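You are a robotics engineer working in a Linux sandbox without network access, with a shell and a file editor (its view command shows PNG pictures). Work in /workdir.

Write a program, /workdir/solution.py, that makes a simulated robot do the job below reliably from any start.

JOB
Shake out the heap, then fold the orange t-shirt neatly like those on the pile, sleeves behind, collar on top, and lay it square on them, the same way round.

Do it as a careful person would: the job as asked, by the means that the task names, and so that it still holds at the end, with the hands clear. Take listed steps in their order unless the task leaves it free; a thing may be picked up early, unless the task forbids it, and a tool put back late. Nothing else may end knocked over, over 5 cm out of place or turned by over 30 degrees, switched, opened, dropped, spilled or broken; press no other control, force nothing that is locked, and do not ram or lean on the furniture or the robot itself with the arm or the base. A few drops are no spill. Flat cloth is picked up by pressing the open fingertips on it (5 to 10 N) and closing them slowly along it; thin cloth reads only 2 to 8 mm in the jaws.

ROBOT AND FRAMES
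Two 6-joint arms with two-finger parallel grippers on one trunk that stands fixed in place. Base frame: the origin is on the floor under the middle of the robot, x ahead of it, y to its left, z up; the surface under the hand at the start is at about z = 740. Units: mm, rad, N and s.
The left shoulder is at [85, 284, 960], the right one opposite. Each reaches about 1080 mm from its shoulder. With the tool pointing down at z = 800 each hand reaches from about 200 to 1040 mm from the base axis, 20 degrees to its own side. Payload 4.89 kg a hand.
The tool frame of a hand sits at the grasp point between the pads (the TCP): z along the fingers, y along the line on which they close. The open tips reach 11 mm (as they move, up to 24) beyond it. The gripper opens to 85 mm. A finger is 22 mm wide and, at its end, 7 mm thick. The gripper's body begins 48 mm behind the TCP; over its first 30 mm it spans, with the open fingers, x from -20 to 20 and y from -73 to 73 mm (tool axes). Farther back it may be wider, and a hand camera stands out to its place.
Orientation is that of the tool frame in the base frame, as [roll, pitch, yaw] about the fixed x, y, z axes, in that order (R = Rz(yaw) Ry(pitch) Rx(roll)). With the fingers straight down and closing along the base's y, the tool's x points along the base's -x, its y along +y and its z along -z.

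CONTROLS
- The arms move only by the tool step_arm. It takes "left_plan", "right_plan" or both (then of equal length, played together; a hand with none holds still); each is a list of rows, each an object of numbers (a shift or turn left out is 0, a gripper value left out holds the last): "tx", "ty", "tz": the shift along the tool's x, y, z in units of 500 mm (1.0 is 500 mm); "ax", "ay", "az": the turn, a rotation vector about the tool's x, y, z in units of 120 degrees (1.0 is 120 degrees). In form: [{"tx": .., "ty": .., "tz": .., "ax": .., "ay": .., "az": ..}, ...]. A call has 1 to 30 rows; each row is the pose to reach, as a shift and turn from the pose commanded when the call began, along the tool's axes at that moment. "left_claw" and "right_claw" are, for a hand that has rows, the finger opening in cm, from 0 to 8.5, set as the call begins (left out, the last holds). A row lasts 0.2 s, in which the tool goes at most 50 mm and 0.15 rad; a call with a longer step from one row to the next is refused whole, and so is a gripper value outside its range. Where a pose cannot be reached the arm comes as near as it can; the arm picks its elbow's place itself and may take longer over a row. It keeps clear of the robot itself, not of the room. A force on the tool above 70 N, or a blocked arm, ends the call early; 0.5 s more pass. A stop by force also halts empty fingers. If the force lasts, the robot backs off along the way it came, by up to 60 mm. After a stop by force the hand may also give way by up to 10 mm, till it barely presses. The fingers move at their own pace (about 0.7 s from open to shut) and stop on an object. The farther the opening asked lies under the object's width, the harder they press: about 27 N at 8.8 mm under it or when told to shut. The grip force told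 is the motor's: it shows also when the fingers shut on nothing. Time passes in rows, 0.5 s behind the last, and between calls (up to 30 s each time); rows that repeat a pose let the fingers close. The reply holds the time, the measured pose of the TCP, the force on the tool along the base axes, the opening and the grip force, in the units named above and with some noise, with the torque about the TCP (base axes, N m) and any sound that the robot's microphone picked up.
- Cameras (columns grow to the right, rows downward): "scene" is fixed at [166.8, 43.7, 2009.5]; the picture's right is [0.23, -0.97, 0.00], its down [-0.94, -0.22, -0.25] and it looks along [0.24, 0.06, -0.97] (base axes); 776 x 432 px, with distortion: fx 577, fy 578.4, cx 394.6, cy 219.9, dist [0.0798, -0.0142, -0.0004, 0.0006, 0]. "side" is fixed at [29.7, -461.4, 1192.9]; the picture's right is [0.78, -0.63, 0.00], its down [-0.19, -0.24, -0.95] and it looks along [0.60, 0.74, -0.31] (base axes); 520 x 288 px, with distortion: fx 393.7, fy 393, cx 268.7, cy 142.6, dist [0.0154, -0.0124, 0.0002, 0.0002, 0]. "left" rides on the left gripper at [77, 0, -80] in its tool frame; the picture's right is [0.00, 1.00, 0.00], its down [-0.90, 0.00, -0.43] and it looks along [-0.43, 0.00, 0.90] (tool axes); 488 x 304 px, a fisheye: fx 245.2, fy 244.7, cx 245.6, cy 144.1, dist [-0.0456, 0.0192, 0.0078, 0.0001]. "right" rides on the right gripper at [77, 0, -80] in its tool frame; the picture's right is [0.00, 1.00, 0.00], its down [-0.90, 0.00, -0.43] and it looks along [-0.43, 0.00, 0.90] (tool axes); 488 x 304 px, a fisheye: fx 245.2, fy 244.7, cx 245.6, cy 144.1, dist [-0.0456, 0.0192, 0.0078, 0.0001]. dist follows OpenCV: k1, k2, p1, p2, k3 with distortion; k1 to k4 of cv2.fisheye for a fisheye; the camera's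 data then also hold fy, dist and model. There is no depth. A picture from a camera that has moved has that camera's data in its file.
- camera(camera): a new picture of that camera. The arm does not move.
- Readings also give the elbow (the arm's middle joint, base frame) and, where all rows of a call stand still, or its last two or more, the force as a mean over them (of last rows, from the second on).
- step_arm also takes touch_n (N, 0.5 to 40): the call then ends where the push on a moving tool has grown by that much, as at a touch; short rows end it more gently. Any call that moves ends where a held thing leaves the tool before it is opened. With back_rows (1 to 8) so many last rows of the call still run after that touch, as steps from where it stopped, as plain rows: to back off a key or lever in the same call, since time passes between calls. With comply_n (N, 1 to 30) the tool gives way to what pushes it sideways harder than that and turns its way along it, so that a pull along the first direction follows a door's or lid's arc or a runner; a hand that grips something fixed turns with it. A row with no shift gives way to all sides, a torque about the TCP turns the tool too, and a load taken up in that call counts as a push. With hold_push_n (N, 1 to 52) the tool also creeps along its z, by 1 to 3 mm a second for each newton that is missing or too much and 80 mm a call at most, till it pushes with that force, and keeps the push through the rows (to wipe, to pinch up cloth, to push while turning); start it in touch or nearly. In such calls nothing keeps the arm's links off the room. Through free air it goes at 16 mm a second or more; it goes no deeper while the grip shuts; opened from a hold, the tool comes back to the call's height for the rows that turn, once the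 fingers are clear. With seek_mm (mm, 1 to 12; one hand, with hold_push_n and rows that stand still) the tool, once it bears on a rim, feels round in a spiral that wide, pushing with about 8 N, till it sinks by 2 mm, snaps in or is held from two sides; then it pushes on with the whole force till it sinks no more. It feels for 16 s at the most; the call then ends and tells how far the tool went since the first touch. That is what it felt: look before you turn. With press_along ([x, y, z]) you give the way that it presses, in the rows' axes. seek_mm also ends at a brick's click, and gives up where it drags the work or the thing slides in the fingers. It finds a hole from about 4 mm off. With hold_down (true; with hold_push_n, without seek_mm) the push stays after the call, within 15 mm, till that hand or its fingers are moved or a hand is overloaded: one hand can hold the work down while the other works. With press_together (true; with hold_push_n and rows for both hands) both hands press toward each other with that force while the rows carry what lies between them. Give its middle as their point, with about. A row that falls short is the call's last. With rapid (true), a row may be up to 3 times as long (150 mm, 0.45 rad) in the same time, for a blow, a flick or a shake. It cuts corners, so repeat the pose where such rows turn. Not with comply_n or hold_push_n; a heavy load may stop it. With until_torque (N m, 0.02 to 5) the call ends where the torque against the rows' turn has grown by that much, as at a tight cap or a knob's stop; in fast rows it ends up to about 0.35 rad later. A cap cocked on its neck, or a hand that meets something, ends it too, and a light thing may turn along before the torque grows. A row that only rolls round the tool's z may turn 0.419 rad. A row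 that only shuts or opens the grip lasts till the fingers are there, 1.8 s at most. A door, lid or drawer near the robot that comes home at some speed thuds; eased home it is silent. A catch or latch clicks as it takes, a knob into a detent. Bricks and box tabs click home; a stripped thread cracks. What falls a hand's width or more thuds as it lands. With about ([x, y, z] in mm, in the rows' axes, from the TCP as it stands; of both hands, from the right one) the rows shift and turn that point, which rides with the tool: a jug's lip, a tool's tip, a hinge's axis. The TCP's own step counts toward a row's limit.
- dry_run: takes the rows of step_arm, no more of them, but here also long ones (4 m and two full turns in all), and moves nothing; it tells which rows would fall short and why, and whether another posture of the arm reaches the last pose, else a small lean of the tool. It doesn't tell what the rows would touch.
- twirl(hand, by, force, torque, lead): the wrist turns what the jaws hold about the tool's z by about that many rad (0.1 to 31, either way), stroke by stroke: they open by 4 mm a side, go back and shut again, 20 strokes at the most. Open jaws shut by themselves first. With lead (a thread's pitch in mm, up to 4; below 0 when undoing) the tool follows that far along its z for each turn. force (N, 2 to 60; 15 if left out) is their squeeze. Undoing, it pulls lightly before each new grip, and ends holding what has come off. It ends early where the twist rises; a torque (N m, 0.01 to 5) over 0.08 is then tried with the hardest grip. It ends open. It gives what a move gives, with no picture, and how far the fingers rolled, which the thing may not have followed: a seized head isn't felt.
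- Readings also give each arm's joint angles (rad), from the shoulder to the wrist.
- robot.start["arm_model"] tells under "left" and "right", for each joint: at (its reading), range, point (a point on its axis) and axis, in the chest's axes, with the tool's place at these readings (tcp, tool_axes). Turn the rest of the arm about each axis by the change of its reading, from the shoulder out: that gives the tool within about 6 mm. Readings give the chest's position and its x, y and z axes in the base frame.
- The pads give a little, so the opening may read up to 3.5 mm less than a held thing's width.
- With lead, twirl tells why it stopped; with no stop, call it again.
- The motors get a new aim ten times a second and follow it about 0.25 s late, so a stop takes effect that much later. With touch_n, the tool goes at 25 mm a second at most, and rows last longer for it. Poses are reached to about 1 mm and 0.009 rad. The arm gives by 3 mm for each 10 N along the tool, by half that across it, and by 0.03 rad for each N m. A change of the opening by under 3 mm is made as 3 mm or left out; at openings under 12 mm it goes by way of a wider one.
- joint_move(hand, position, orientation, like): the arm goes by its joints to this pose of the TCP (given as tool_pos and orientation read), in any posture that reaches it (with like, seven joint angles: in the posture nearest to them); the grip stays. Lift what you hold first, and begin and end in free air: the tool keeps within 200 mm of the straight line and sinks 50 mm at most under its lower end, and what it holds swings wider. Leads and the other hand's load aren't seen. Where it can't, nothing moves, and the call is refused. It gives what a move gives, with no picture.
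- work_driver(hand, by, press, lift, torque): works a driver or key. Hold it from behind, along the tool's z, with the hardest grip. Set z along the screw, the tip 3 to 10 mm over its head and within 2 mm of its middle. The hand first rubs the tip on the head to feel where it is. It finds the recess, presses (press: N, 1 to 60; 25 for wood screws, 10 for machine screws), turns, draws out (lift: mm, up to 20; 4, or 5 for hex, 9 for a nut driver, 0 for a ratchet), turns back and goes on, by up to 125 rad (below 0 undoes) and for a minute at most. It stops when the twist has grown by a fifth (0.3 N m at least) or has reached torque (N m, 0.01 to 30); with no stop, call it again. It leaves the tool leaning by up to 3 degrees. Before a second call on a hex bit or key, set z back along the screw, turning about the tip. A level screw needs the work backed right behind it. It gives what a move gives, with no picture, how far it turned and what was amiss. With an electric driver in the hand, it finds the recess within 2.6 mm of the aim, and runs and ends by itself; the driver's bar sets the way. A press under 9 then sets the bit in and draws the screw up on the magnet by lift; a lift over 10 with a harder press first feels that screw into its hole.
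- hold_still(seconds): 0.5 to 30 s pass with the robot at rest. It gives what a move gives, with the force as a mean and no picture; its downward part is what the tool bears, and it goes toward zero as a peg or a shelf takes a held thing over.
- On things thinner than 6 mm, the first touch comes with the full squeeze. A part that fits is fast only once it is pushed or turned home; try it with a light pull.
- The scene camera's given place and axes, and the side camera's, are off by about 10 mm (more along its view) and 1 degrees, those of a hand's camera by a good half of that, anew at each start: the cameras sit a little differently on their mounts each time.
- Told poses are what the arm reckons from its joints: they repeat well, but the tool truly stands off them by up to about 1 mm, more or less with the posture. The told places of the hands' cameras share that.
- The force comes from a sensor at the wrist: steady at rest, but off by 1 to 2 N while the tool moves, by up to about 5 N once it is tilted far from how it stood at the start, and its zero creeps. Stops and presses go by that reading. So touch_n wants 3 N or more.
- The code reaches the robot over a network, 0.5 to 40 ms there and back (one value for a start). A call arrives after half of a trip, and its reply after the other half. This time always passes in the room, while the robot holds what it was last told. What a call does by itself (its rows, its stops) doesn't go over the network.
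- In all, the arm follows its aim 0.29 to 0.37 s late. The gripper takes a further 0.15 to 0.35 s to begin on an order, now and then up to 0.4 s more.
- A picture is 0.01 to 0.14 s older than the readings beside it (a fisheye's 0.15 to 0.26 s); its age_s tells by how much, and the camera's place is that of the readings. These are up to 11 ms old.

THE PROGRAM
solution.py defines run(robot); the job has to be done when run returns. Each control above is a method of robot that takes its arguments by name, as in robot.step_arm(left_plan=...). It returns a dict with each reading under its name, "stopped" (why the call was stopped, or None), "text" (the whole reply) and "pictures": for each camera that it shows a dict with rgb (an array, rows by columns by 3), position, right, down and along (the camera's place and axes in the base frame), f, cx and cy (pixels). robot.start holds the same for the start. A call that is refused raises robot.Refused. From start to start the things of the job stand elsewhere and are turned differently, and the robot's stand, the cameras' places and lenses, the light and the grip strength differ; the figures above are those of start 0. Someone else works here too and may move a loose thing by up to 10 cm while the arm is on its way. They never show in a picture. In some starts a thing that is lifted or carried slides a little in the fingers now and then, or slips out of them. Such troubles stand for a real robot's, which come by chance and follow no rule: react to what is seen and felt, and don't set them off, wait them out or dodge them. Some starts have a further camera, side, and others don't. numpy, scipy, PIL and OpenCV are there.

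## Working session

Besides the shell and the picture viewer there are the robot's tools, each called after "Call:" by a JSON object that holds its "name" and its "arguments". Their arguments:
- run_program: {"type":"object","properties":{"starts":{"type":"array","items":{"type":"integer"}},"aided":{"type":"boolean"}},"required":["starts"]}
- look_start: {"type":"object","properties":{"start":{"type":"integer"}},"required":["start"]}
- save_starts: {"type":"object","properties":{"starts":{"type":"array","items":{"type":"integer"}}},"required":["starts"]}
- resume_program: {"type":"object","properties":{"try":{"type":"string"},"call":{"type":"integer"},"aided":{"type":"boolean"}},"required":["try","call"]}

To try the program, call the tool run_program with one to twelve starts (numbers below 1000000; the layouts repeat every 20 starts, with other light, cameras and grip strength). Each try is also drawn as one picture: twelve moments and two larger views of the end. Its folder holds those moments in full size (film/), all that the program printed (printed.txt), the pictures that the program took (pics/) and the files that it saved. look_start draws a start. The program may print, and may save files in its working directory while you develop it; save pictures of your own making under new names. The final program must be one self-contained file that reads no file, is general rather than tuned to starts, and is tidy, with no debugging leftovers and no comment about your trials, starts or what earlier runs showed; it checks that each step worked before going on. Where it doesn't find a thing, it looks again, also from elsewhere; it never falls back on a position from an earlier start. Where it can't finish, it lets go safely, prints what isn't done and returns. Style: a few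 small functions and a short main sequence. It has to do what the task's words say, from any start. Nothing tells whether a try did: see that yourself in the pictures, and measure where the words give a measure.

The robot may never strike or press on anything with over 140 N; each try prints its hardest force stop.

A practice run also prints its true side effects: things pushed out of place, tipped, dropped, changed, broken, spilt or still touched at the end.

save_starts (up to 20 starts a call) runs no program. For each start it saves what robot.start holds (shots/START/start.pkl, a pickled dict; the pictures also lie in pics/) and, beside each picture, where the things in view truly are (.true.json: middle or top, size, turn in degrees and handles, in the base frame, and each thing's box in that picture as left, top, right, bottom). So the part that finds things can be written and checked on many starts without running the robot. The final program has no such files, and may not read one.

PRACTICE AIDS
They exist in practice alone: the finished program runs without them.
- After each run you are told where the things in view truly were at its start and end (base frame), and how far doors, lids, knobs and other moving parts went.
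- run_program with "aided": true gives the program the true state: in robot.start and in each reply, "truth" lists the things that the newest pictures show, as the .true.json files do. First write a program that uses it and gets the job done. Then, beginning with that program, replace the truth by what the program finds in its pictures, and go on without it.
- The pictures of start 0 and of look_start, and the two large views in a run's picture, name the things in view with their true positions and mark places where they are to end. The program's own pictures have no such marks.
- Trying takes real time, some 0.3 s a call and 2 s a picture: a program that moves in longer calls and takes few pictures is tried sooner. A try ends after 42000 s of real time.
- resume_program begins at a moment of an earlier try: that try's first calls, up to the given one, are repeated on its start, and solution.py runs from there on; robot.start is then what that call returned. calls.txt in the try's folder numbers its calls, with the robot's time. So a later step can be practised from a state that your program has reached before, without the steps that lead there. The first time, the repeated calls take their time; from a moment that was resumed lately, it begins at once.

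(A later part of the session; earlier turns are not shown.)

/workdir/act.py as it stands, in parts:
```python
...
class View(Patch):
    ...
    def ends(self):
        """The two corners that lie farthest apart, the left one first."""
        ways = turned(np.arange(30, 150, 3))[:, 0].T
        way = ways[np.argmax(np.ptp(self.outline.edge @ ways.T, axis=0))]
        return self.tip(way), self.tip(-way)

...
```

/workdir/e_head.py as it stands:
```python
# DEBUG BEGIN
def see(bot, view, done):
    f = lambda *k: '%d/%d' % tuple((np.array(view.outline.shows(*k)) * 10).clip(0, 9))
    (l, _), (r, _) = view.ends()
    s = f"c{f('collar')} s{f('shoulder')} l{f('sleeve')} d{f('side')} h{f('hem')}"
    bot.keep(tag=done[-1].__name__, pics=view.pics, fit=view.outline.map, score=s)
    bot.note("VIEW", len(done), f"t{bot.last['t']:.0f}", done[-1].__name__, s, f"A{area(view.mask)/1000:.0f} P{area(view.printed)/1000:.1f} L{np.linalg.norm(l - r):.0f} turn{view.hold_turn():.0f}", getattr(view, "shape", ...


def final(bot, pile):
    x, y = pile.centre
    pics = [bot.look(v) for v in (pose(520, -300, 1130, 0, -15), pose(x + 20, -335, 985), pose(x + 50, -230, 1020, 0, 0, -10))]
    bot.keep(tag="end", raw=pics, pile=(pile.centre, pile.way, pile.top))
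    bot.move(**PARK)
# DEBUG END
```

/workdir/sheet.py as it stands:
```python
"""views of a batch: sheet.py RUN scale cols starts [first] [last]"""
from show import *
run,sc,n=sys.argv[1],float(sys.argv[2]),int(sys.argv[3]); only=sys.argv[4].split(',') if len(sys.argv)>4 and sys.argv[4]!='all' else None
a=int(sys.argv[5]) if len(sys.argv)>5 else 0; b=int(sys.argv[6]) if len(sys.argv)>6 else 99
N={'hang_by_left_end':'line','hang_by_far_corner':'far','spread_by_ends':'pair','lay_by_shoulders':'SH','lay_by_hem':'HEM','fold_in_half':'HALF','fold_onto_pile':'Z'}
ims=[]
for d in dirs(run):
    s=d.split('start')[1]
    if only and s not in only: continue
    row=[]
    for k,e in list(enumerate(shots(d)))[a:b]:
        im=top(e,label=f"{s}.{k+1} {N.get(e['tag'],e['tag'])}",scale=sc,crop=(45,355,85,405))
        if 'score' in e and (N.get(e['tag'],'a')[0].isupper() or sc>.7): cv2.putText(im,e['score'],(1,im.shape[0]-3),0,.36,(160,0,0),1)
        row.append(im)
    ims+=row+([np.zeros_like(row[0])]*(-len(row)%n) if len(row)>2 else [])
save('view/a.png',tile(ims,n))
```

View /workdir/view/e.png

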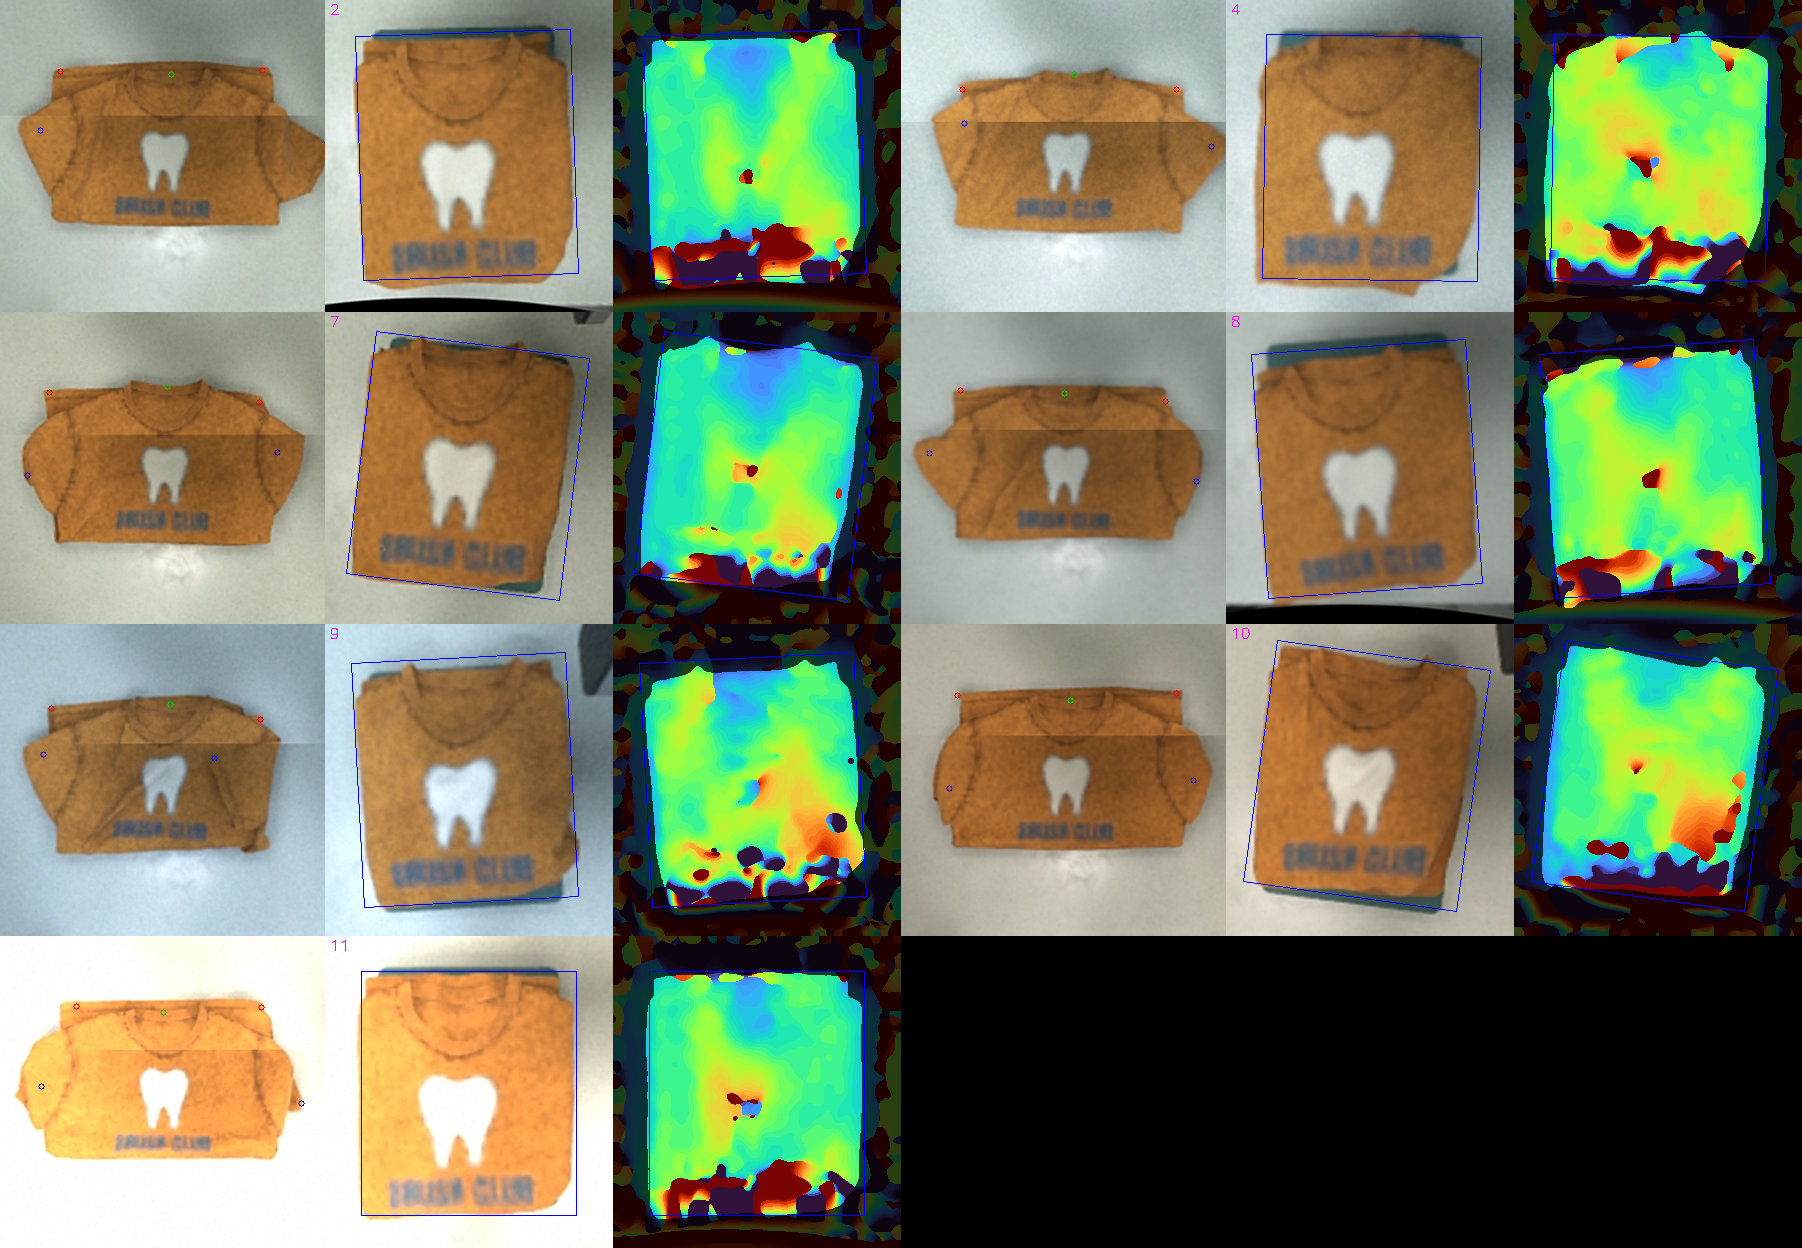

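```bash
cd /workdir
c() { sed 's/F\[[^]]*\]//g; s/{.*}//; s/, / /g; s/^\[[^t]*/[/' | cut -c1-150; }
for s in 9 10; do sed -n '/VIEW.*fold_onto/,$p' runs/023_start$s/log.txt | grep -v camera | sed -n 14,36p | c; done; echo; sed -n '/VIEW 11/,/VIEW 12/p' runs/023_start3/log.txt | sed -n 8,24p | c; echo; sed -n '/VIEW 12/,/VIEW 13/p' runs/023_start0/log.txt | grep -v "^  " | sed -n 3,14p | cut -c1-330; grep -h "fold_onto" runs/023*/log.txt | grep VIEW | cut -c1-200; grep -hE "CAL|PILE" runs/023*/log.txt | awk '/CAL/{printf "%s ",$0; getline; print}'
```

```text
[t=223.8] step 2 None   | l [604 195 769 2 -12 0]  w44.9 | r [421 190 767 2 12 0]  w45.1
       C[[621 265 749] [608 -56 743] [546 14 755] [552 276 741]] N[630 83 746] open 0.45 top 774.0
[t=229.4] step 1 0   | l [604 195 770 2 -12 0]  w6.5 | r [421 190 769 2 12 0]  w6.0
       C[[623 238 753] [611 -37 745] [548 33 755] [555 266 741]] N[631 104 746] open 0.41 top 772.0
[t=232.5] step 9 None   | l [618 -34 1197 2 -5 -20]  w5.3 | r [423 -41 1196 2 18 -5]  w6.0
       C[[638 -27 1125] [626 -27 916] [506 -87 832] [550 -26 1046]] N[635 -53 1083] open 0.09 top 1196.0
[t=235.9] step 14 None   | l [623 -438 1029 4 9 -45]  w4.8 | r [427 -453 1028 5 33 -20]  w5.5
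       C[[649 -443 964] [630 -344 813] [508 -331 811] [562 -441 881]] N[649 -460 928] open 0.16 top 1030.0
[t=238.5] step 10 None   | l [602 -226 846 5 10 -25]  w4.8 | r [415 -243 844 4 33 -21]  w6.0
       C[[638 -276 812] [631 -343 812] [508 -331 811] [559 -364 830]] N[641 -323 821] open 0.26 top 863.0
[t=239.9] step 1 32   | l [602 -226 845 5 10 -25]  w31.9 | r [415 -243 844 4 33 -20]  w31.9
       C[[638 -276 812] [631 -344 812] [508 -331 811] [559 -364 830]] N[641 -325 818] open 0.27 top 863.0
[t=240.7] step 1 None   | l [590 -197 907 5 10 -25]  w31.9 | r [377 -222 898 4 33 -21]  w31.9
       C[[638 -276 812] [631 -344 812] [508 -331 811] [559 -364 830]] N[641 -325 818] open 0.27 top 863.0
[t=242.9] step 7 None   | l [618 358 1104 0 0 0]  w31.9 | r [377 -222 898 4 32 -20]  w31.9
       C[[638 -276 812] [631 -344 812] [508 -331 811] [559 -364 830]] N[641 -325 818] open 0.27 top 863.0
[t=244.8] step 6 None   | l [618 359 1103 0 0 0]  w31.9 | r [479 -300 1150 0 0 0]  w31.9
       C[[638 -276 812] [631 -344 812] [508 -331 811] [559 -364 830]] N[641 -325 818] open 0.27 top 863.0
[t=246.6] step 6 70   | l [480 360 1200 0 0 0]  w70.1 | r [529 -338 955 95 0 -20]  w70.1
       C[[638 -276 812] [631 -344 812] [508 -331 811] [559 -364 830]] N[641 -325 818] open 0.27 top 863.0
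[t=253.2] step 30 None   | l [480 360 1201 0 0 0]  w70.1 | r [460 -260 862 95 0 -20]  w70.1
       C[[638 -276 812] [631 -344 812] [508 -331 811] [559 -365 830]] N[641 -327 819] open 0.28 top 859.0
[t=254.7] step 4 None   | l [480 360 1200 0 0 0]  w70.1 | r [460 -261 889 95 0 -20]  w70.1
[t=256.8] step 2 None   | l [600 191 767 0 -12 0]  w45.6 | r [412 190 767 0 12 0]  w45.2
       C[[631 257 749] [634 -79 742] [500 -107 741] [488 269 741]] N[624 83 747] open 0.5 top 772.0
[t=262.4] step 1 0   | l [600 190 769 0 -12 0]  w6.0 | r [412 191 769 0 12 0]  w6.9
       C[[630 242 749] [635 -61 742] [499 -104 741] [490 268 741]] N[625 102 747] open 0.48 top 772.0
[t=264.9] step 9 None   | l [607 -41 1196 0 -5 -20]  w5.2 | r [407 -40 1196 0 18 -5]  w6.4
       C[[643 -41 1125] [623 -63 899] [528 -95 832] [534 -26 1037]] N[629 -63 1095] open 0.11 top 1194.0
[t=268.4] step 14 None   | l [593 -453 1027 -6 6 -45]  w4.8 | r [393 -430 1028 -6 29 -20]  w6.0
       C[[635 -459 963] [631 -347 816] [543 -289 811] [530 -430 875]] N[622 -473 939] open 0.19 top 1028.0
[t=271.1] step 10 None   | l [613 -240 845 -6 7 -26]  w4.8 | r [418 -220 843 -6 29 -20]  w6.4
       C[[653 -292 813] [631 -346 812] [543 -289 811] [532 -367 825]] N[638 -331 822] open 0.26 top 865.0
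[t=272.3] step 1 32   | l [614 -239 843 -6 6 -25]  w32.1 | r [418 -220 843 -6 29 -20]  w32.3
       C[[651 -295 811] [631 -346 812] [543 -289 811] [532 -367 825]] N[637 -332 819] open 0.26 top 865.0
[t=273.1] step 1 None   | l [605 -209 906 -6 7 -25]  w32.1 | r [383 -199 900 -6 30 -20]  w32.3
       C[[651 -295 811] [631 -346 812] [543 -289 811] [532 -367 825]] N[637 -332 819] open 0.27 top 865.0
[t=275.4] step 7 None   | l [618 359 1102 0 0 0]  w32.1 | r [383 -199 900 -6 29 -20]  w32.3
       C[[651 -295 811] [631 -346 812] [543 -289 811] [532 -367 825]] N[637 -332 819] open 0.27 top 865.0
[t=277.2] step 6 None   | l [618 359 1102 0 0 0]  w32.1 | r [479 -300 1150 0 0 1]  w32.3
       C[[651 -295 811] [631 -346 812] [543 -289 811] [532 -367 825]] N[637 -332 819] open 0.27 top 865.0
[t=278.9] step 5 70   | l [481 360 1201 0 0 0]  w70.0 | r [516 -336 954 84 0 -20]  w70.4
       C[[651 -295 811] [631 -346 812] [543 -289 811] [532 -367 825]] N[637 -332 819] open 0.27 top 865.0
[t=285.5] step 30 None   | l [481 360 1201 0 0 0]  w70.0 | r [463 -247 862 84 0 -20]  w70.4
       C[[651 -295 811] [632 -346 812] [542 -292 811] [532 -367 825]] N[636 -336 820] open 0.27 top 862.0
[t=287.0] step 4 None   | l [481 360 1201 0 0 0]  w70.0 | r [463 -246 888 84 0 -20]  w70.4

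[t=326.3] step 2 None   | l [572 216 768 -90 0 0]  w28.4 | r [574 -54 768 90 0 0]  w28.0
       C[[327 262 751] [329 -69 745] [632 -51 743] [643 219 741]] N[795 70 744] open 0.8 top 768.0
[t=327.4] step 2 None   | l [572 216 767 -90 0 0]  w28.4 | r [574 -54 767 90 0 0]  w28.0
       C[[327 262 751] [329 -69 745] [632 -51 743] [643 219 741]] N[795 70 743] open 0.8 top 768.0
[t=333.1] step 1 0   | l [572 216 767 -90 0 0]  w1.6 | r [574 -54 767 90 0 1]  w3.2
       C[[331 259 751] [344 -73 745] [625 -52 741] [633 220 741]] N[783 69 743] open 0.77 top 767.0
[t=336.5] step 10 None   | l [725 232 1064 -90 15 0]  w0.0 | r [725 -51 1064 90 15 0]  w3.2
       C[[725 -12 742] [711 -98 817] [684 -112 895] [813 16 741]] N[765 -39 787] open 0.13 top 1051.0
SETBACK the cloth slipped from the fingers
[t=338.4] step 1 40   | l [725 232 1064 -90 15 0]  w40.0 | r [725 -51 1064 90 15 0]  w3.2
       C[[725 -12 742] [711 -98 817] [684 -110 894] [813 16 741]] N[764 -39 787] open 0.13 top 1051.0
[t=340.3] step 6 None   | l [480 359 1199 0 0 0]  w40.0 | r [724 -51 1064 90 15 0]  w3.2
       C[[725 -12 742] [711 -98 817] [684 -110 894] [813 16 741]] N[764 -39 787] open 0.13 top 1051.0
[t=342.7] step 8 None   | l [479 360 1199 0 0 0]  w40.0 | r [479 89 1250 0 20 25]  w2.8
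       C[[514 185 872] [466 119 1005] [413 121 1076] [503 78 835]] N[501 83 976] open 0.11 top 1243.0
[t=344.6] step 6 None   | l [479 360 1199 0 0 0]  w40.0 | r [520 91 840 0 0 0]  w2.8
       C[[508 215 742] [470 106 758] [456 140 780] [527 74 741]] N[483 79 742] open 0.15 top 831.0

[3280.3s t=324.0] step 10 30 {'rapid': True}  | l [569, 200, 813, -154, 0, 0] F[0.1, 0.3, -0.4] w30.4 | r [479, -300, 1151, 0, 0, 0] F[0.0, 0.5, 0.3] w85.3
[3284.2s t=325.1] step 2 None {'rapid': True}  | l [569, 200, 767, -153, 0, 0] F[-0.4, 0.7, 0.6] w30.4 | r [479, -300, 1151, 0, 0, 0] F[-0.1, 0.8, 0.3] w85.3
[3293.9s t=326.2] step 2 None {'hold_push_n': 6}  | l [569, 200, 766, -153, 0, 0] F[-1.0, 0.5, 5.8] w30.4 | r [479, -300, 1151, 0, 0, 0] F[0.1, 0.6, 0.2] w85.3
[3348.7s t=331.9] step 1 0 {'hold_push_n': 6}  | l [569, 200, 766, -153, 0, 0] F[-1.3, 0.9, 5.4] w2.0 | r [479, -300, 1151, 0, 0, 0] F[-0.2, 0.7, 0.3] w85.3
[3362.6s t=333.7] step 6 None {'rapid': True} stopped in row 6 (left hand): the held thing left the tool; the commanded pose is now the  | l [629, 316, 1275, -102, 20, 0] F[-0.3, -0.2, -0.8] w0.8 | r [479, -299, 1151, 0, 0, 0] F[0.2, 0.4, 0.0] w85.3
SHORT [[640.0, 340.0, 1350.0, -90.0, 25.0, 0.0]] ht_ft_force: [0.2, 0.4, 0.0] right_wrist_torque: [-0.04, 0.02, 0.0] right_grip_width: 85.3 right_finger_force: 0.0 right_joint angles: [-0.03, -0.182, 0.0, 1.714, 1.534, 1.574, -0.03] right_elbow: [-15.9, -410.9, 1378.0] left joints allow a turn about the tool's z of: [1.222, -4.8
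SETBACK an arm stopped short
[3365.1s t=335.2] step 1 40 {}  | l [629, 316, 1276, -101, 20, 0] F[-0.1, 0.1, -1.0] w39.6 | r [479, -300, 1151, 0, 0, 0] F[0.0, 0.3, 0.2] w85.3
[3366.4s t=337.3] step 7 None {'rapid': True}  | l [480, 360, 1200, 0, 0, 0] F[0.2, 0.1, 0.1] w39.6 | r [479, -300, 1151, 0, 0, 0] F[0.0, 0.2, 0.0] w85.3
[3367.4s t=338.8] step 1 40 {}  | l [480, 360, 1200, 0, 0, 0] F[-0.1, 0.3, 0.4] w39.6 | r [479, -300, 1151, 0, 0, 0] F[-0.1, 0.4, -0.4] w40.5
[3368.1s t=339.9] step 2 None {'rapid': True}  | l [480, 360, 1200, 0, 0, 0] F[-0.1, 0.2, 0.3] w39.6 | r [480, -299, 1150, 0, 0, 0] F[0.2, 0.3, 0.3] w40.5
[3369.7s t=342.5] step 5 85 {'rapid': True}  | l [480, 360, 1200, 0, 0, 0] F[-0.5, -0.1, -0.1] w85.3 | r [471, 89, 1133, 0, -12, 1] F[-0.3, -0.5, 0.0] w85.3
VIEW 9 t246 fold_onto_pile c1/1 s3/4 l1/3 d0/2 h0/0 A94 P7.3 L386 turn180 (0, array([105, 107, 103]), array([140, 142, 144]), [np.int64(177), np.int64(186)])
VIEW 15 t423 fold_onto_pile c0/0 s0/9 l0/1 d0/0 h0/0 A92 P7.5 L397 turn-21 (-1, array([103, 101,  97]), array([140, 144, 150]), [np.int64(183), np.int64(177)])
VIEW 7 t203 fold_onto_pile c1/1 s0/1 l1/6 d0/1 h0/0 A97 P8.2 L442 turn-2 (-1, array([104, 107, 103]), array([141, 146, 144]), [np.int64(172), np.int64(179)])
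VIEW 8 t240 fold_onto_pile c5/8 s4/7 l1/4 d0/1 h0/0 A89 P9.3 L409 turn-0 (-2, array([113, 114, 108]), array([117, 131, 125]), [np.int64(164), np.int64(183)])
VIEW 8 t208 fold_onto_pile c7/9 s5/6 l0/2 d1/1 h0/0 A91 P7.4 L392 turn-1 (-1, array([113, 112, 114]), array([124, 132, 123]), [np.int64(171), np.int64(172)])
VIEW 6 t159 fold_onto_pile c5/7 s0/6 l0/1 d0/1 h0/0 A87 P8.2 L398 turn-9 (-1, array([110, 104, 102]), array([127, 131, 131]), [np.int64(165), np.int64(175)])
VIEW 8 t213 fold_onto_pile c6/7 s5/8 l1/1 d1/1 h0/0 A78 P9.0 L358 turn-0 (2, array([105, 105, 104]), array([124, 128, 118]), [np.int64(165), np.int64(153)])
CAL 7 [2.15427, -0.13638, -2.99846, -0.00912, 0.00383, 0.0057] [ 454. -326.  806.] PILE [ 467. -337.] -0.0 [230. 202.] 806
CAL 8 [1.01495, -0.70166, 0.62337, -0.00394, 0.01849, 0.00686] [ 425. -326.  806.] PILE [ 439. -338.] 0.0 [234. 204.] 806
CAL 7 [0.50843, -0.24592, -0.84744, -0.00066, 0.01823, -0.00021] [ 507. -322.  804.] PILE [ 517. -335.] -5.2 [233. 206.] 804
CAL 8 [-7.88374, -3.87461, 8.73761, -0.0014, -0.00114, -0.00092] [ 438. -324.  805.] PILE [ 452. -332.] 0.0 [232. 204.] 805
CAL 8 [-3.96675, 1.62963, 2.80324, -0.00299, -0.00696, 9e-05] [ 420. -328.  803.] PILE [ 436. -336.] 1.5 [230. 205.] 803
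CAL 7 [-0.77423, 2.5091, 5.1518, 0.00072, 0.00136, -0.00308] [ 440. -327.  810.] PILE [ 455. -335.] 4.4 [231. 205.] 810
CAL 7 [4.09268, 0.16752, -0.78999, -0.01078, 0.0005, 0.01244] [ 443. -325.  809.] PILE [ 459. -337.] 0.0 [230. 202.] 809
CAL 7 [2.39752, 4.11555, 1.87182, -0.00183, 0.01078, -0.00571] [ 422. -326.  800.] PILE [ 437. -334.] 1.2 [232. 206.] 800
CAL 7 [3.71198, 0.25546, -3.91107, -0.00658, 0.01434, -0.00134] [ 425. -328.  799.] PILE [ 439. -337.] 3.0 [234. 207.] 799
CAL 8 [-4.67657, -1.21081, -0.02141, -0.00738, 0.00738, -0.00478] [ 458. -322.  801.] PILE [ 470. -335.] -5.7 [232. 206.] 801
CAL 8 [-4.25935, -2.34544, -1.50889, 0.00148, 0.001, -0.00669] [ 407. -326.  805.] PILE [ 423. -336.] 4.4 [229. 204.] 805
CAL 7 [-3.21435, 1.21451, -1.43944, -0.01644, 0.00231, 0.00249] [ 514. -327.  804.] PILE [ 531. -336.] 4.1 [225. 203.] 804
```

```bash
cd /workdir && ls && cat build.sh && wc -l lib.py vis.py act.py e_head.py main.py && cat lib.py
```

```text
act.py
both.sh
build.sh
dry.py
e_head.py
ends.py
endv.py
geo.py
kin.py
lg.sh
lib.py
main.py
old
pics
raw.py
rep.sh
runs
sheet.py
shots
show.py
solution.py
start0
stereo.py
t_cal.py
t_dry.py
t_fit.py
t_fit2.py
t_view.py
view
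vis.py
cd /workdir && cat lib.py vis.py act.py e_head.py ${1:-main.py} > solution.py && python -c "import ast;ast.parse(open('solution.py').read())"
  150 lib.py
  162 vis.py
  332 act.py
   15 e_head.py
   37 main.py
  696 total
"""Shakes out a t-shirt, folds it in half, and makes both side folds while laying it on the pile."""
import time  # DEBUG
from contextlib import suppress

import cv2
import numpy as np
from scipy import ndimage
from scipy.optimize import least_squares
from scipy.spatial import cKDTree
from scipy.spatial.transform import Rotation as Rot

HANDS = ("left", "right")
SIDE = {"left": 1, "right": -1}
DOWN = np.diag([-1.0, 1.0, -1.0])
TABLE = 740.0


class Setback(Exception):
    """A step did not work."""


# ---------------------------------------------------------------- geometry

def turned(angle):
    c, s = np.cos(np.radians(angle)), np.sin(np.radians(angle))
    return np.array([[c, -s], [s, c]])


def heading(way):
    return np.degrees(np.arctan2(way[..., 1], way[..., 0]))


def unit(way):
    return way / (np.linalg.norm(way, axis=-1, keepdims=True) + 1e-9)


def left_of(way):
    return np.array([-way[1], way[0]])


def nearest_turn(angle, to, period):
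    return to + (angle - to + period / 2) % period - period / 2


def pose(x, y, z, yaw=0.0, lean=0.0, roll=0.0):
    """Fingers down; yaw turns the hand, then lean tips the fingers forward and roll to the left (degrees)."""
    return np.array([x, y, z, yaw, lean, roll], float)


def axes_of(p):
    return Rot.from_euler("zyx", [p[3], -p[4], p[5]], degrees=True).as_matrix() @ DOWN


def tool(yaw=0.0, lean=0.0, roll=0.0):  # DEBUG
    return axes_of(pose(0, 0, 0, yaw, lean, roll))  # DEBUG


# ---------------------------------------------------------------- the robot

class Bot:
    def __init__(self, robot):
        self.robot, self.last = robot, robot.start
        self.mount = np.zeros(6)
        self.t0 = time.time()  # DEBUG

    def at(self, hand):
        turn = Rot.from_euler("xyz", self.last[hand + "_orientation"]) * Rot.from_matrix(DOWN)
        yaw, lean, roll = turn.as_euler("zyx", degrees=True)
        return pose(*self.last[hand + "_tool_pos"], nearest_turn(yaw, -45 * SIDE[hand], 360), -lean, roll)

    def holds(self, hand):
        return 1.0 <= self.last[hand + "_grip_width"] < 20

    def play(self, paths, claw=None, **options):
        """paths: for each hand that moves, one pose a row."""
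        for first in range(0, len(next(iter(paths.values()))), 30):
            args = dict(options)
            for hand, path in paths.items():
                start = self.at(hand)
                back = axes_of(start).T
                rows = [(*back @ (p[:3] - start[:3]) / 500, *Rot.from_matrix(back @ axes_of(p)).as_rotvec(degrees=True) / 120)
                        for p in path[first:first + 30]]
                args[hand + "_plan"] = [dict(zip(("tx", "ty", "tz", "ax", "ay", "az"), map(float, row))) for row in rows]
                if claw is not None:
                    args[hand + "_claw"] = claw / 10
            try:
                self.last = self.robot.step_arm(**args)
            except self.robot.Refused as refusal:
                raise Setback(f"a move was refused ({refusal})")
            self.log(f"step {len(rows)} {claw} {options}")  # DEBUG
            if self.last["stopped"]:
                break

    def move(self, step=110.0, claw=None, wait=0, touch_n=None, **goals):
        """goals: for each hand a pose or a list of poses; the hands pass theirs together, step mm a row at most."""
        corners = np.stack([np.vstack([self.at(hand), goal]) for hand, goal in goals.items()], axis=1)
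        rows = []
        for a, b in zip(corners, corners[1:]):
            need = max(np.linalg.norm((b - a)[:, :3], axis=1).max() / step, np.abs(b - a)[:, 3:].sum(1).max() / 22)
            rows += list(np.linspace(a, b, int(need) + 2)[1:])
        rows += rows[-1:] * wait
        self.play(dict(zip(goals, np.swapaxes(rows, 0, 1))), claw, **({"touch_n": touch_n} if touch_n else {"rapid": True}))
        if not touch_n and any(np.linalg.norm((self.at(hand) - goal)[:3]) > 20 for hand, goal in zip(goals, rows[-1])):
            self.note("SHORT", np.round(rows[-1]).tolist(), self.last["text"].replace("\n", " ")[-500:])  # DEBUG
            raise Setback("an arm stopped short")

    def hold(self, hands, rows=1, claw=None, **options):
        self.play({hand: [self.at(hand)] * rows for hand in hands}, claw, **options)

    def look(self, place):
        """A picture that the right hand's camera takes from that pose."""
        self.move(wait=1, claw=85, left=PARK["left"], right=place)
        reply = self.robot.camera(camera="right")
        self.last = {**self.last, **reply}  # DEBUG
        self.log("camera")  # DEBUG
        return remount(reply["pictures"]["right"], self.mount)

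    # DEBUG BEGIN
    def snap(self, cam):
        try:
            return self.robot.camera(camera=cam)["pictures"][cam]
        except self.robot.Refused:
            return self.snap("scene")

    def log(self, what):
        r = self.last
        s = f"[{time.time()-self.t0:6.1f}s t={r['t']:.1f}] {what} {(r['stopped'] or '')[:90]}"
        for h in HANDS:
            s += f" | {h[0]} {np.round(self.at(h)).astype(int).tolist()} F{np.round(r[h+'_ft_force'],1).tolist()} w{r[h+'_grip_width']}"
        t = self.truth()
        if t:
            s += f"\n       C{np.array(t['own_corners']).astype(int).tolist()} N{np.array(t['neck']).astype(int).tolist()} open {t['lies_open']} top {t['top_z']}"
        self.note(s)

    def truth(self):
        for t in self.last.get("truth", []) or []:
            if t.get("name") == "orange t-shirt":
                return t

    def note(self, *s):
        with open("log.txt", "a") as f:
            print(*s, file=f)

    def keep(self, **kw):
        import pickle
        kw.update(truth=self.truth(), things=self.last.get("truth"), t=self.last["t"], mount=self.mount)
        with open("ev.pkl", "ab") as f:
            pickle.dump(kw, f)
    # DEBUG END
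```

```bash
cd /workdir && cat vis.py
```

```text
# ---------------------------------------------------------------- seeing

CELL = 2.0
GRID = np.stack(np.meshgrid(940 - CELL * np.arange(360), 590 - CELL * np.arange(590), indexing="ij"), -1)


def cell(places):
    return (GRID[0, 0] - np.asarray(places, float)) / CELL


def sample(image, places):
    return ndimage.map_coordinates(image, np.moveaxis(cell(places), -1, 0), order=1, cval=-1)


def area(mask):
    return mask.sum() * CELL ** 2


def camera_axes(pic):
    return np.array([pic["right"], pic["down"], pic["along"]], float).T


def remount(pic, error):
    """The picture with its camera shifted (mm) and turned (rad) on its mount."""
    axes = camera_axes(pic)
    right, down, along = (axes @ Rot.from_rotvec(error[3:]).as_matrix()).T
    return {**pic, "position": pic["position"] + axes @ error[:3], "right": right, "down": down, "along": along}


def project(pic, points):
    """Pixels of base-frame points in a fisheye picture."""
    x, y, z = np.moveaxis((points - np.asarray(pic["position"])) @ camera_axes(pic), -1, 0)
    r = np.hypot(x, y) + 1e-9
    t = np.minimum(np.arctan2(r, z), 1.4)
    g = t * (1 + sum(k * t ** (2 * i + 2) for i, k in enumerate(pic["dist"]))) / r
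    return np.stack([x * g * pic["f"] + pic["cx"], y * g * pic["fy"] + pic["cy"]], -1)


def from_above(pic, z):
    """The picture redrawn on the grid, for things at height z."""
    uv = project(pic, np.dstack([GRID, np.full(GRID.shape[:2], z)])).astype(np.float32)
    return cv2.remap(np.ascontiguousarray(pic["rgb"]), uv, None, cv2.INTER_CUBIC).astype(np.float32)


def orange(rgb):
    r, g, b = np.moveaxis(cv2.GaussianBlur(rgb, (0, 0), 0.7), -1, 0)
    return (r - b > 0.36 * r + 4) & (r > 1.12 * g)


def largest(mask):
    labels, n = ndimage.label(mask)
    return labels == 1 + np.argmax(np.bincount(labels.ravel())[1:]) if n else mask


class Patch:
    """The largest piece of orange cloth within a region, with the print on it; emblem is the middle of the print's white part."""

    def __init__(self, rgb, region):
        cloth = orange(rgb) & region
        self.mask = ndimage.binary_fill_holes(largest(cloth))
        if area(self.mask) < 5000:
            raise Setback("no shirt in view")
        self.points = GRID[self.mask]
        self.depth = np.where(self.mask, ndimage.distance_transform_edt(self.mask) - 0.5, -0.5) * CELL
        self.printed = self.mask & ~cloth
        white = largest(self.printed & (rgb[..., 2] > 0.9 * np.median(rgb[self.mask, 0])))
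        self.emblem = GRID[white].mean(0) if area(white) > 3000 else None

    def extent(self, start, way):
        """How far the cloth goes on from start."""
        return np.argmax(sample(self.depth, start + np.arange(500)[:, None] * way) < 0)


def mount_error(sightings):
    """How the hand's camera sits on its mount, from pictures of one fixed point; also gives that point."""
    pixels = [project(pic, p) for pic, p in sightings]
    spread = np.array([4, 4, 4, 0.008, 0.008, 0.008])

    def misfit(v):
        off = [(project(remount(pic, v[:6] * spread), v[6:]) - uv) / 0.4 for (pic, _), uv in zip(sightings, pixels)]
        return np.concatenate(off + [v[:6]])

    best = least_squares(misfit, np.append(np.zeros(6), sightings[0][1]), loss="soft_l1").x
    return best[:6] * spread, best[6:]


# The flat shirt in its own axes: u across from the middle, v down from the top of the collar.
HALF_OUTLINE = (("collar", 0, 13), ("collar", 30, 10), ("shoulder", 55, -2), ("shoulder", 68, 8), ("sleeve", 150, 39), ("sleeve", 273, 112),
                ("sleeve", 222, 208), ("side", 172, 200), ("hem", 172, 481), ("", 0, 481))
EMBLEM = np.array([0.0, 137.0])


def sample_outline():
    points, normals, parts = [], [], []
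    for (part, *a), (_, *b) in zip(HALF_OUTLINE, HALF_OUTLINE[1:]):
        edge = np.subtract(b, a)
        count = max(1, round(np.linalg.norm(edge) / 9))
        for share in (np.arange(count) + 0.5) / count:
            for side in (1, -1):
                points.append((a + share * edge) * (side, 1))
                normals.append(-left_of(unit(edge)) * (side, 1))
                parts.append(part + "+-"[side < 0])
    return np.array(points), np.array(normals), np.array(parts)


def rim(mask):
    """Points round the mask's edge and the outward normals there."""
    ring = max(cv2.findContours(mask.astype(np.uint8), cv2.RETR_EXTERNAL, cv2.CHAIN_APPROX_NONE)[0], key=len)[:, 0]
    points = ndimage.gaussian_filter1d(GRID[ring[:, 1], ring[:, 0]], 1.5, axis=0, mode="wrap")
    normals = unit(np.roll(points, -3, 0) - np.roll(points, 3, 0))[:, ::-1] * (1, -1)
    normals *= np.sign(np.sum(normals * (points - points.mean(0))))
    return points + normals * CELL / 2, normals


class Outline:
    """The flat shirt's outline fitted to the edge of the cloth."""
    points, normals, parts = sample_outline()

    def __init__(self, patch):
        self.edge, self.outward = rim(patch.mask)
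        self.emblem = patch.emblem
        self.tree = cKDTree(np.hstack([self.edge, 25 * self.outward]))
        if self.emblem is None:
            upper = np.flatnonzero(self.points[:, 1] < 110)[::5]
            pairs = [(heading(n) - heading(self.normals[k]), self.points[k], p) for p, n in zip(self.edge[::7], self.outward[::7]) for k in upper]
        else:
            pairs = [(angle, EMBLEM, self.emblem) for angle in range(0, 360, 4)]
        guesses = np.array([np.vstack([turned(angle).T, p - turned(angle) @ own]) for angle, own, p in pairs])
        weight = np.where(self.points[:, 1] < 210, 1.0, 0.5)
        best = np.argsort(-self.agreement(guesses, 20)[0] @ weight)[:20]
        fits = np.array([self.refine(guess) for guess in guesses[best]])
        self.map = fits[np.argmax(self.agreement(fits, 10)[0] @ weight)]
        self.agrees = self.agreement(self.map, 13)[0]

    def agreement(self, maps, within):
        at = self.points @ maps[..., :2, :] + maps[..., 2:, :]
        gap, nearest = self.tree.query(np.concatenate([at, 25 * self.normals @ maps[..., :2, :]], -1), distance_upper_bound=3 * within)
        return np.exp(-np.minimum(gap / within, 3) ** 2), np.minimum(nearest, len(self.edge) - 1)

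    def refine(self, guess):
        """Closest-point fit of a turn, a shift and a little strain."""
        rows = np.column_stack([self.points, np.ones(len(self.points))])
        for within in (25, 25, 20, 20, 15, 15, 12, 12):
            weight, nearest = self.agreement(guess, within)
            u, _, vt = np.linalg.svd(guess[:2])
            n = self.outward[nearest]
            lhs = [(rows[:, :, None] * n[:, None, :]).reshape(-1, 6) * weight[:, None], np.diag([300, 300, 300, 300, 0.1, 0.1])]
            rhs = [np.sum(n * self.edge[nearest], 1) * weight, 300 * (u @ vt).ravel(), 0.1 * guess[2]]
            if self.emblem is not None:
                lhs.append(4 * np.kron([*EMBLEM, 1], np.eye(2)))
                rhs.append(4 * self.emblem)
            guess = np.linalg.lstsq(np.vstack(lhs), np.concatenate(rhs), rcond=None)[0].reshape(3, 2)
        return guess

    def shows(self, *parts):
        """How well these parts agree, from 0 to 1, on the shirt's worse side and on its better one."""
        return sorted(self.agrees[np.isin(self.parts, [part + side for part in parts])].mean() for side in "+-")

    def place(self, u, v):
        return np.array([u, v, 1.0]) @ self.map
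```

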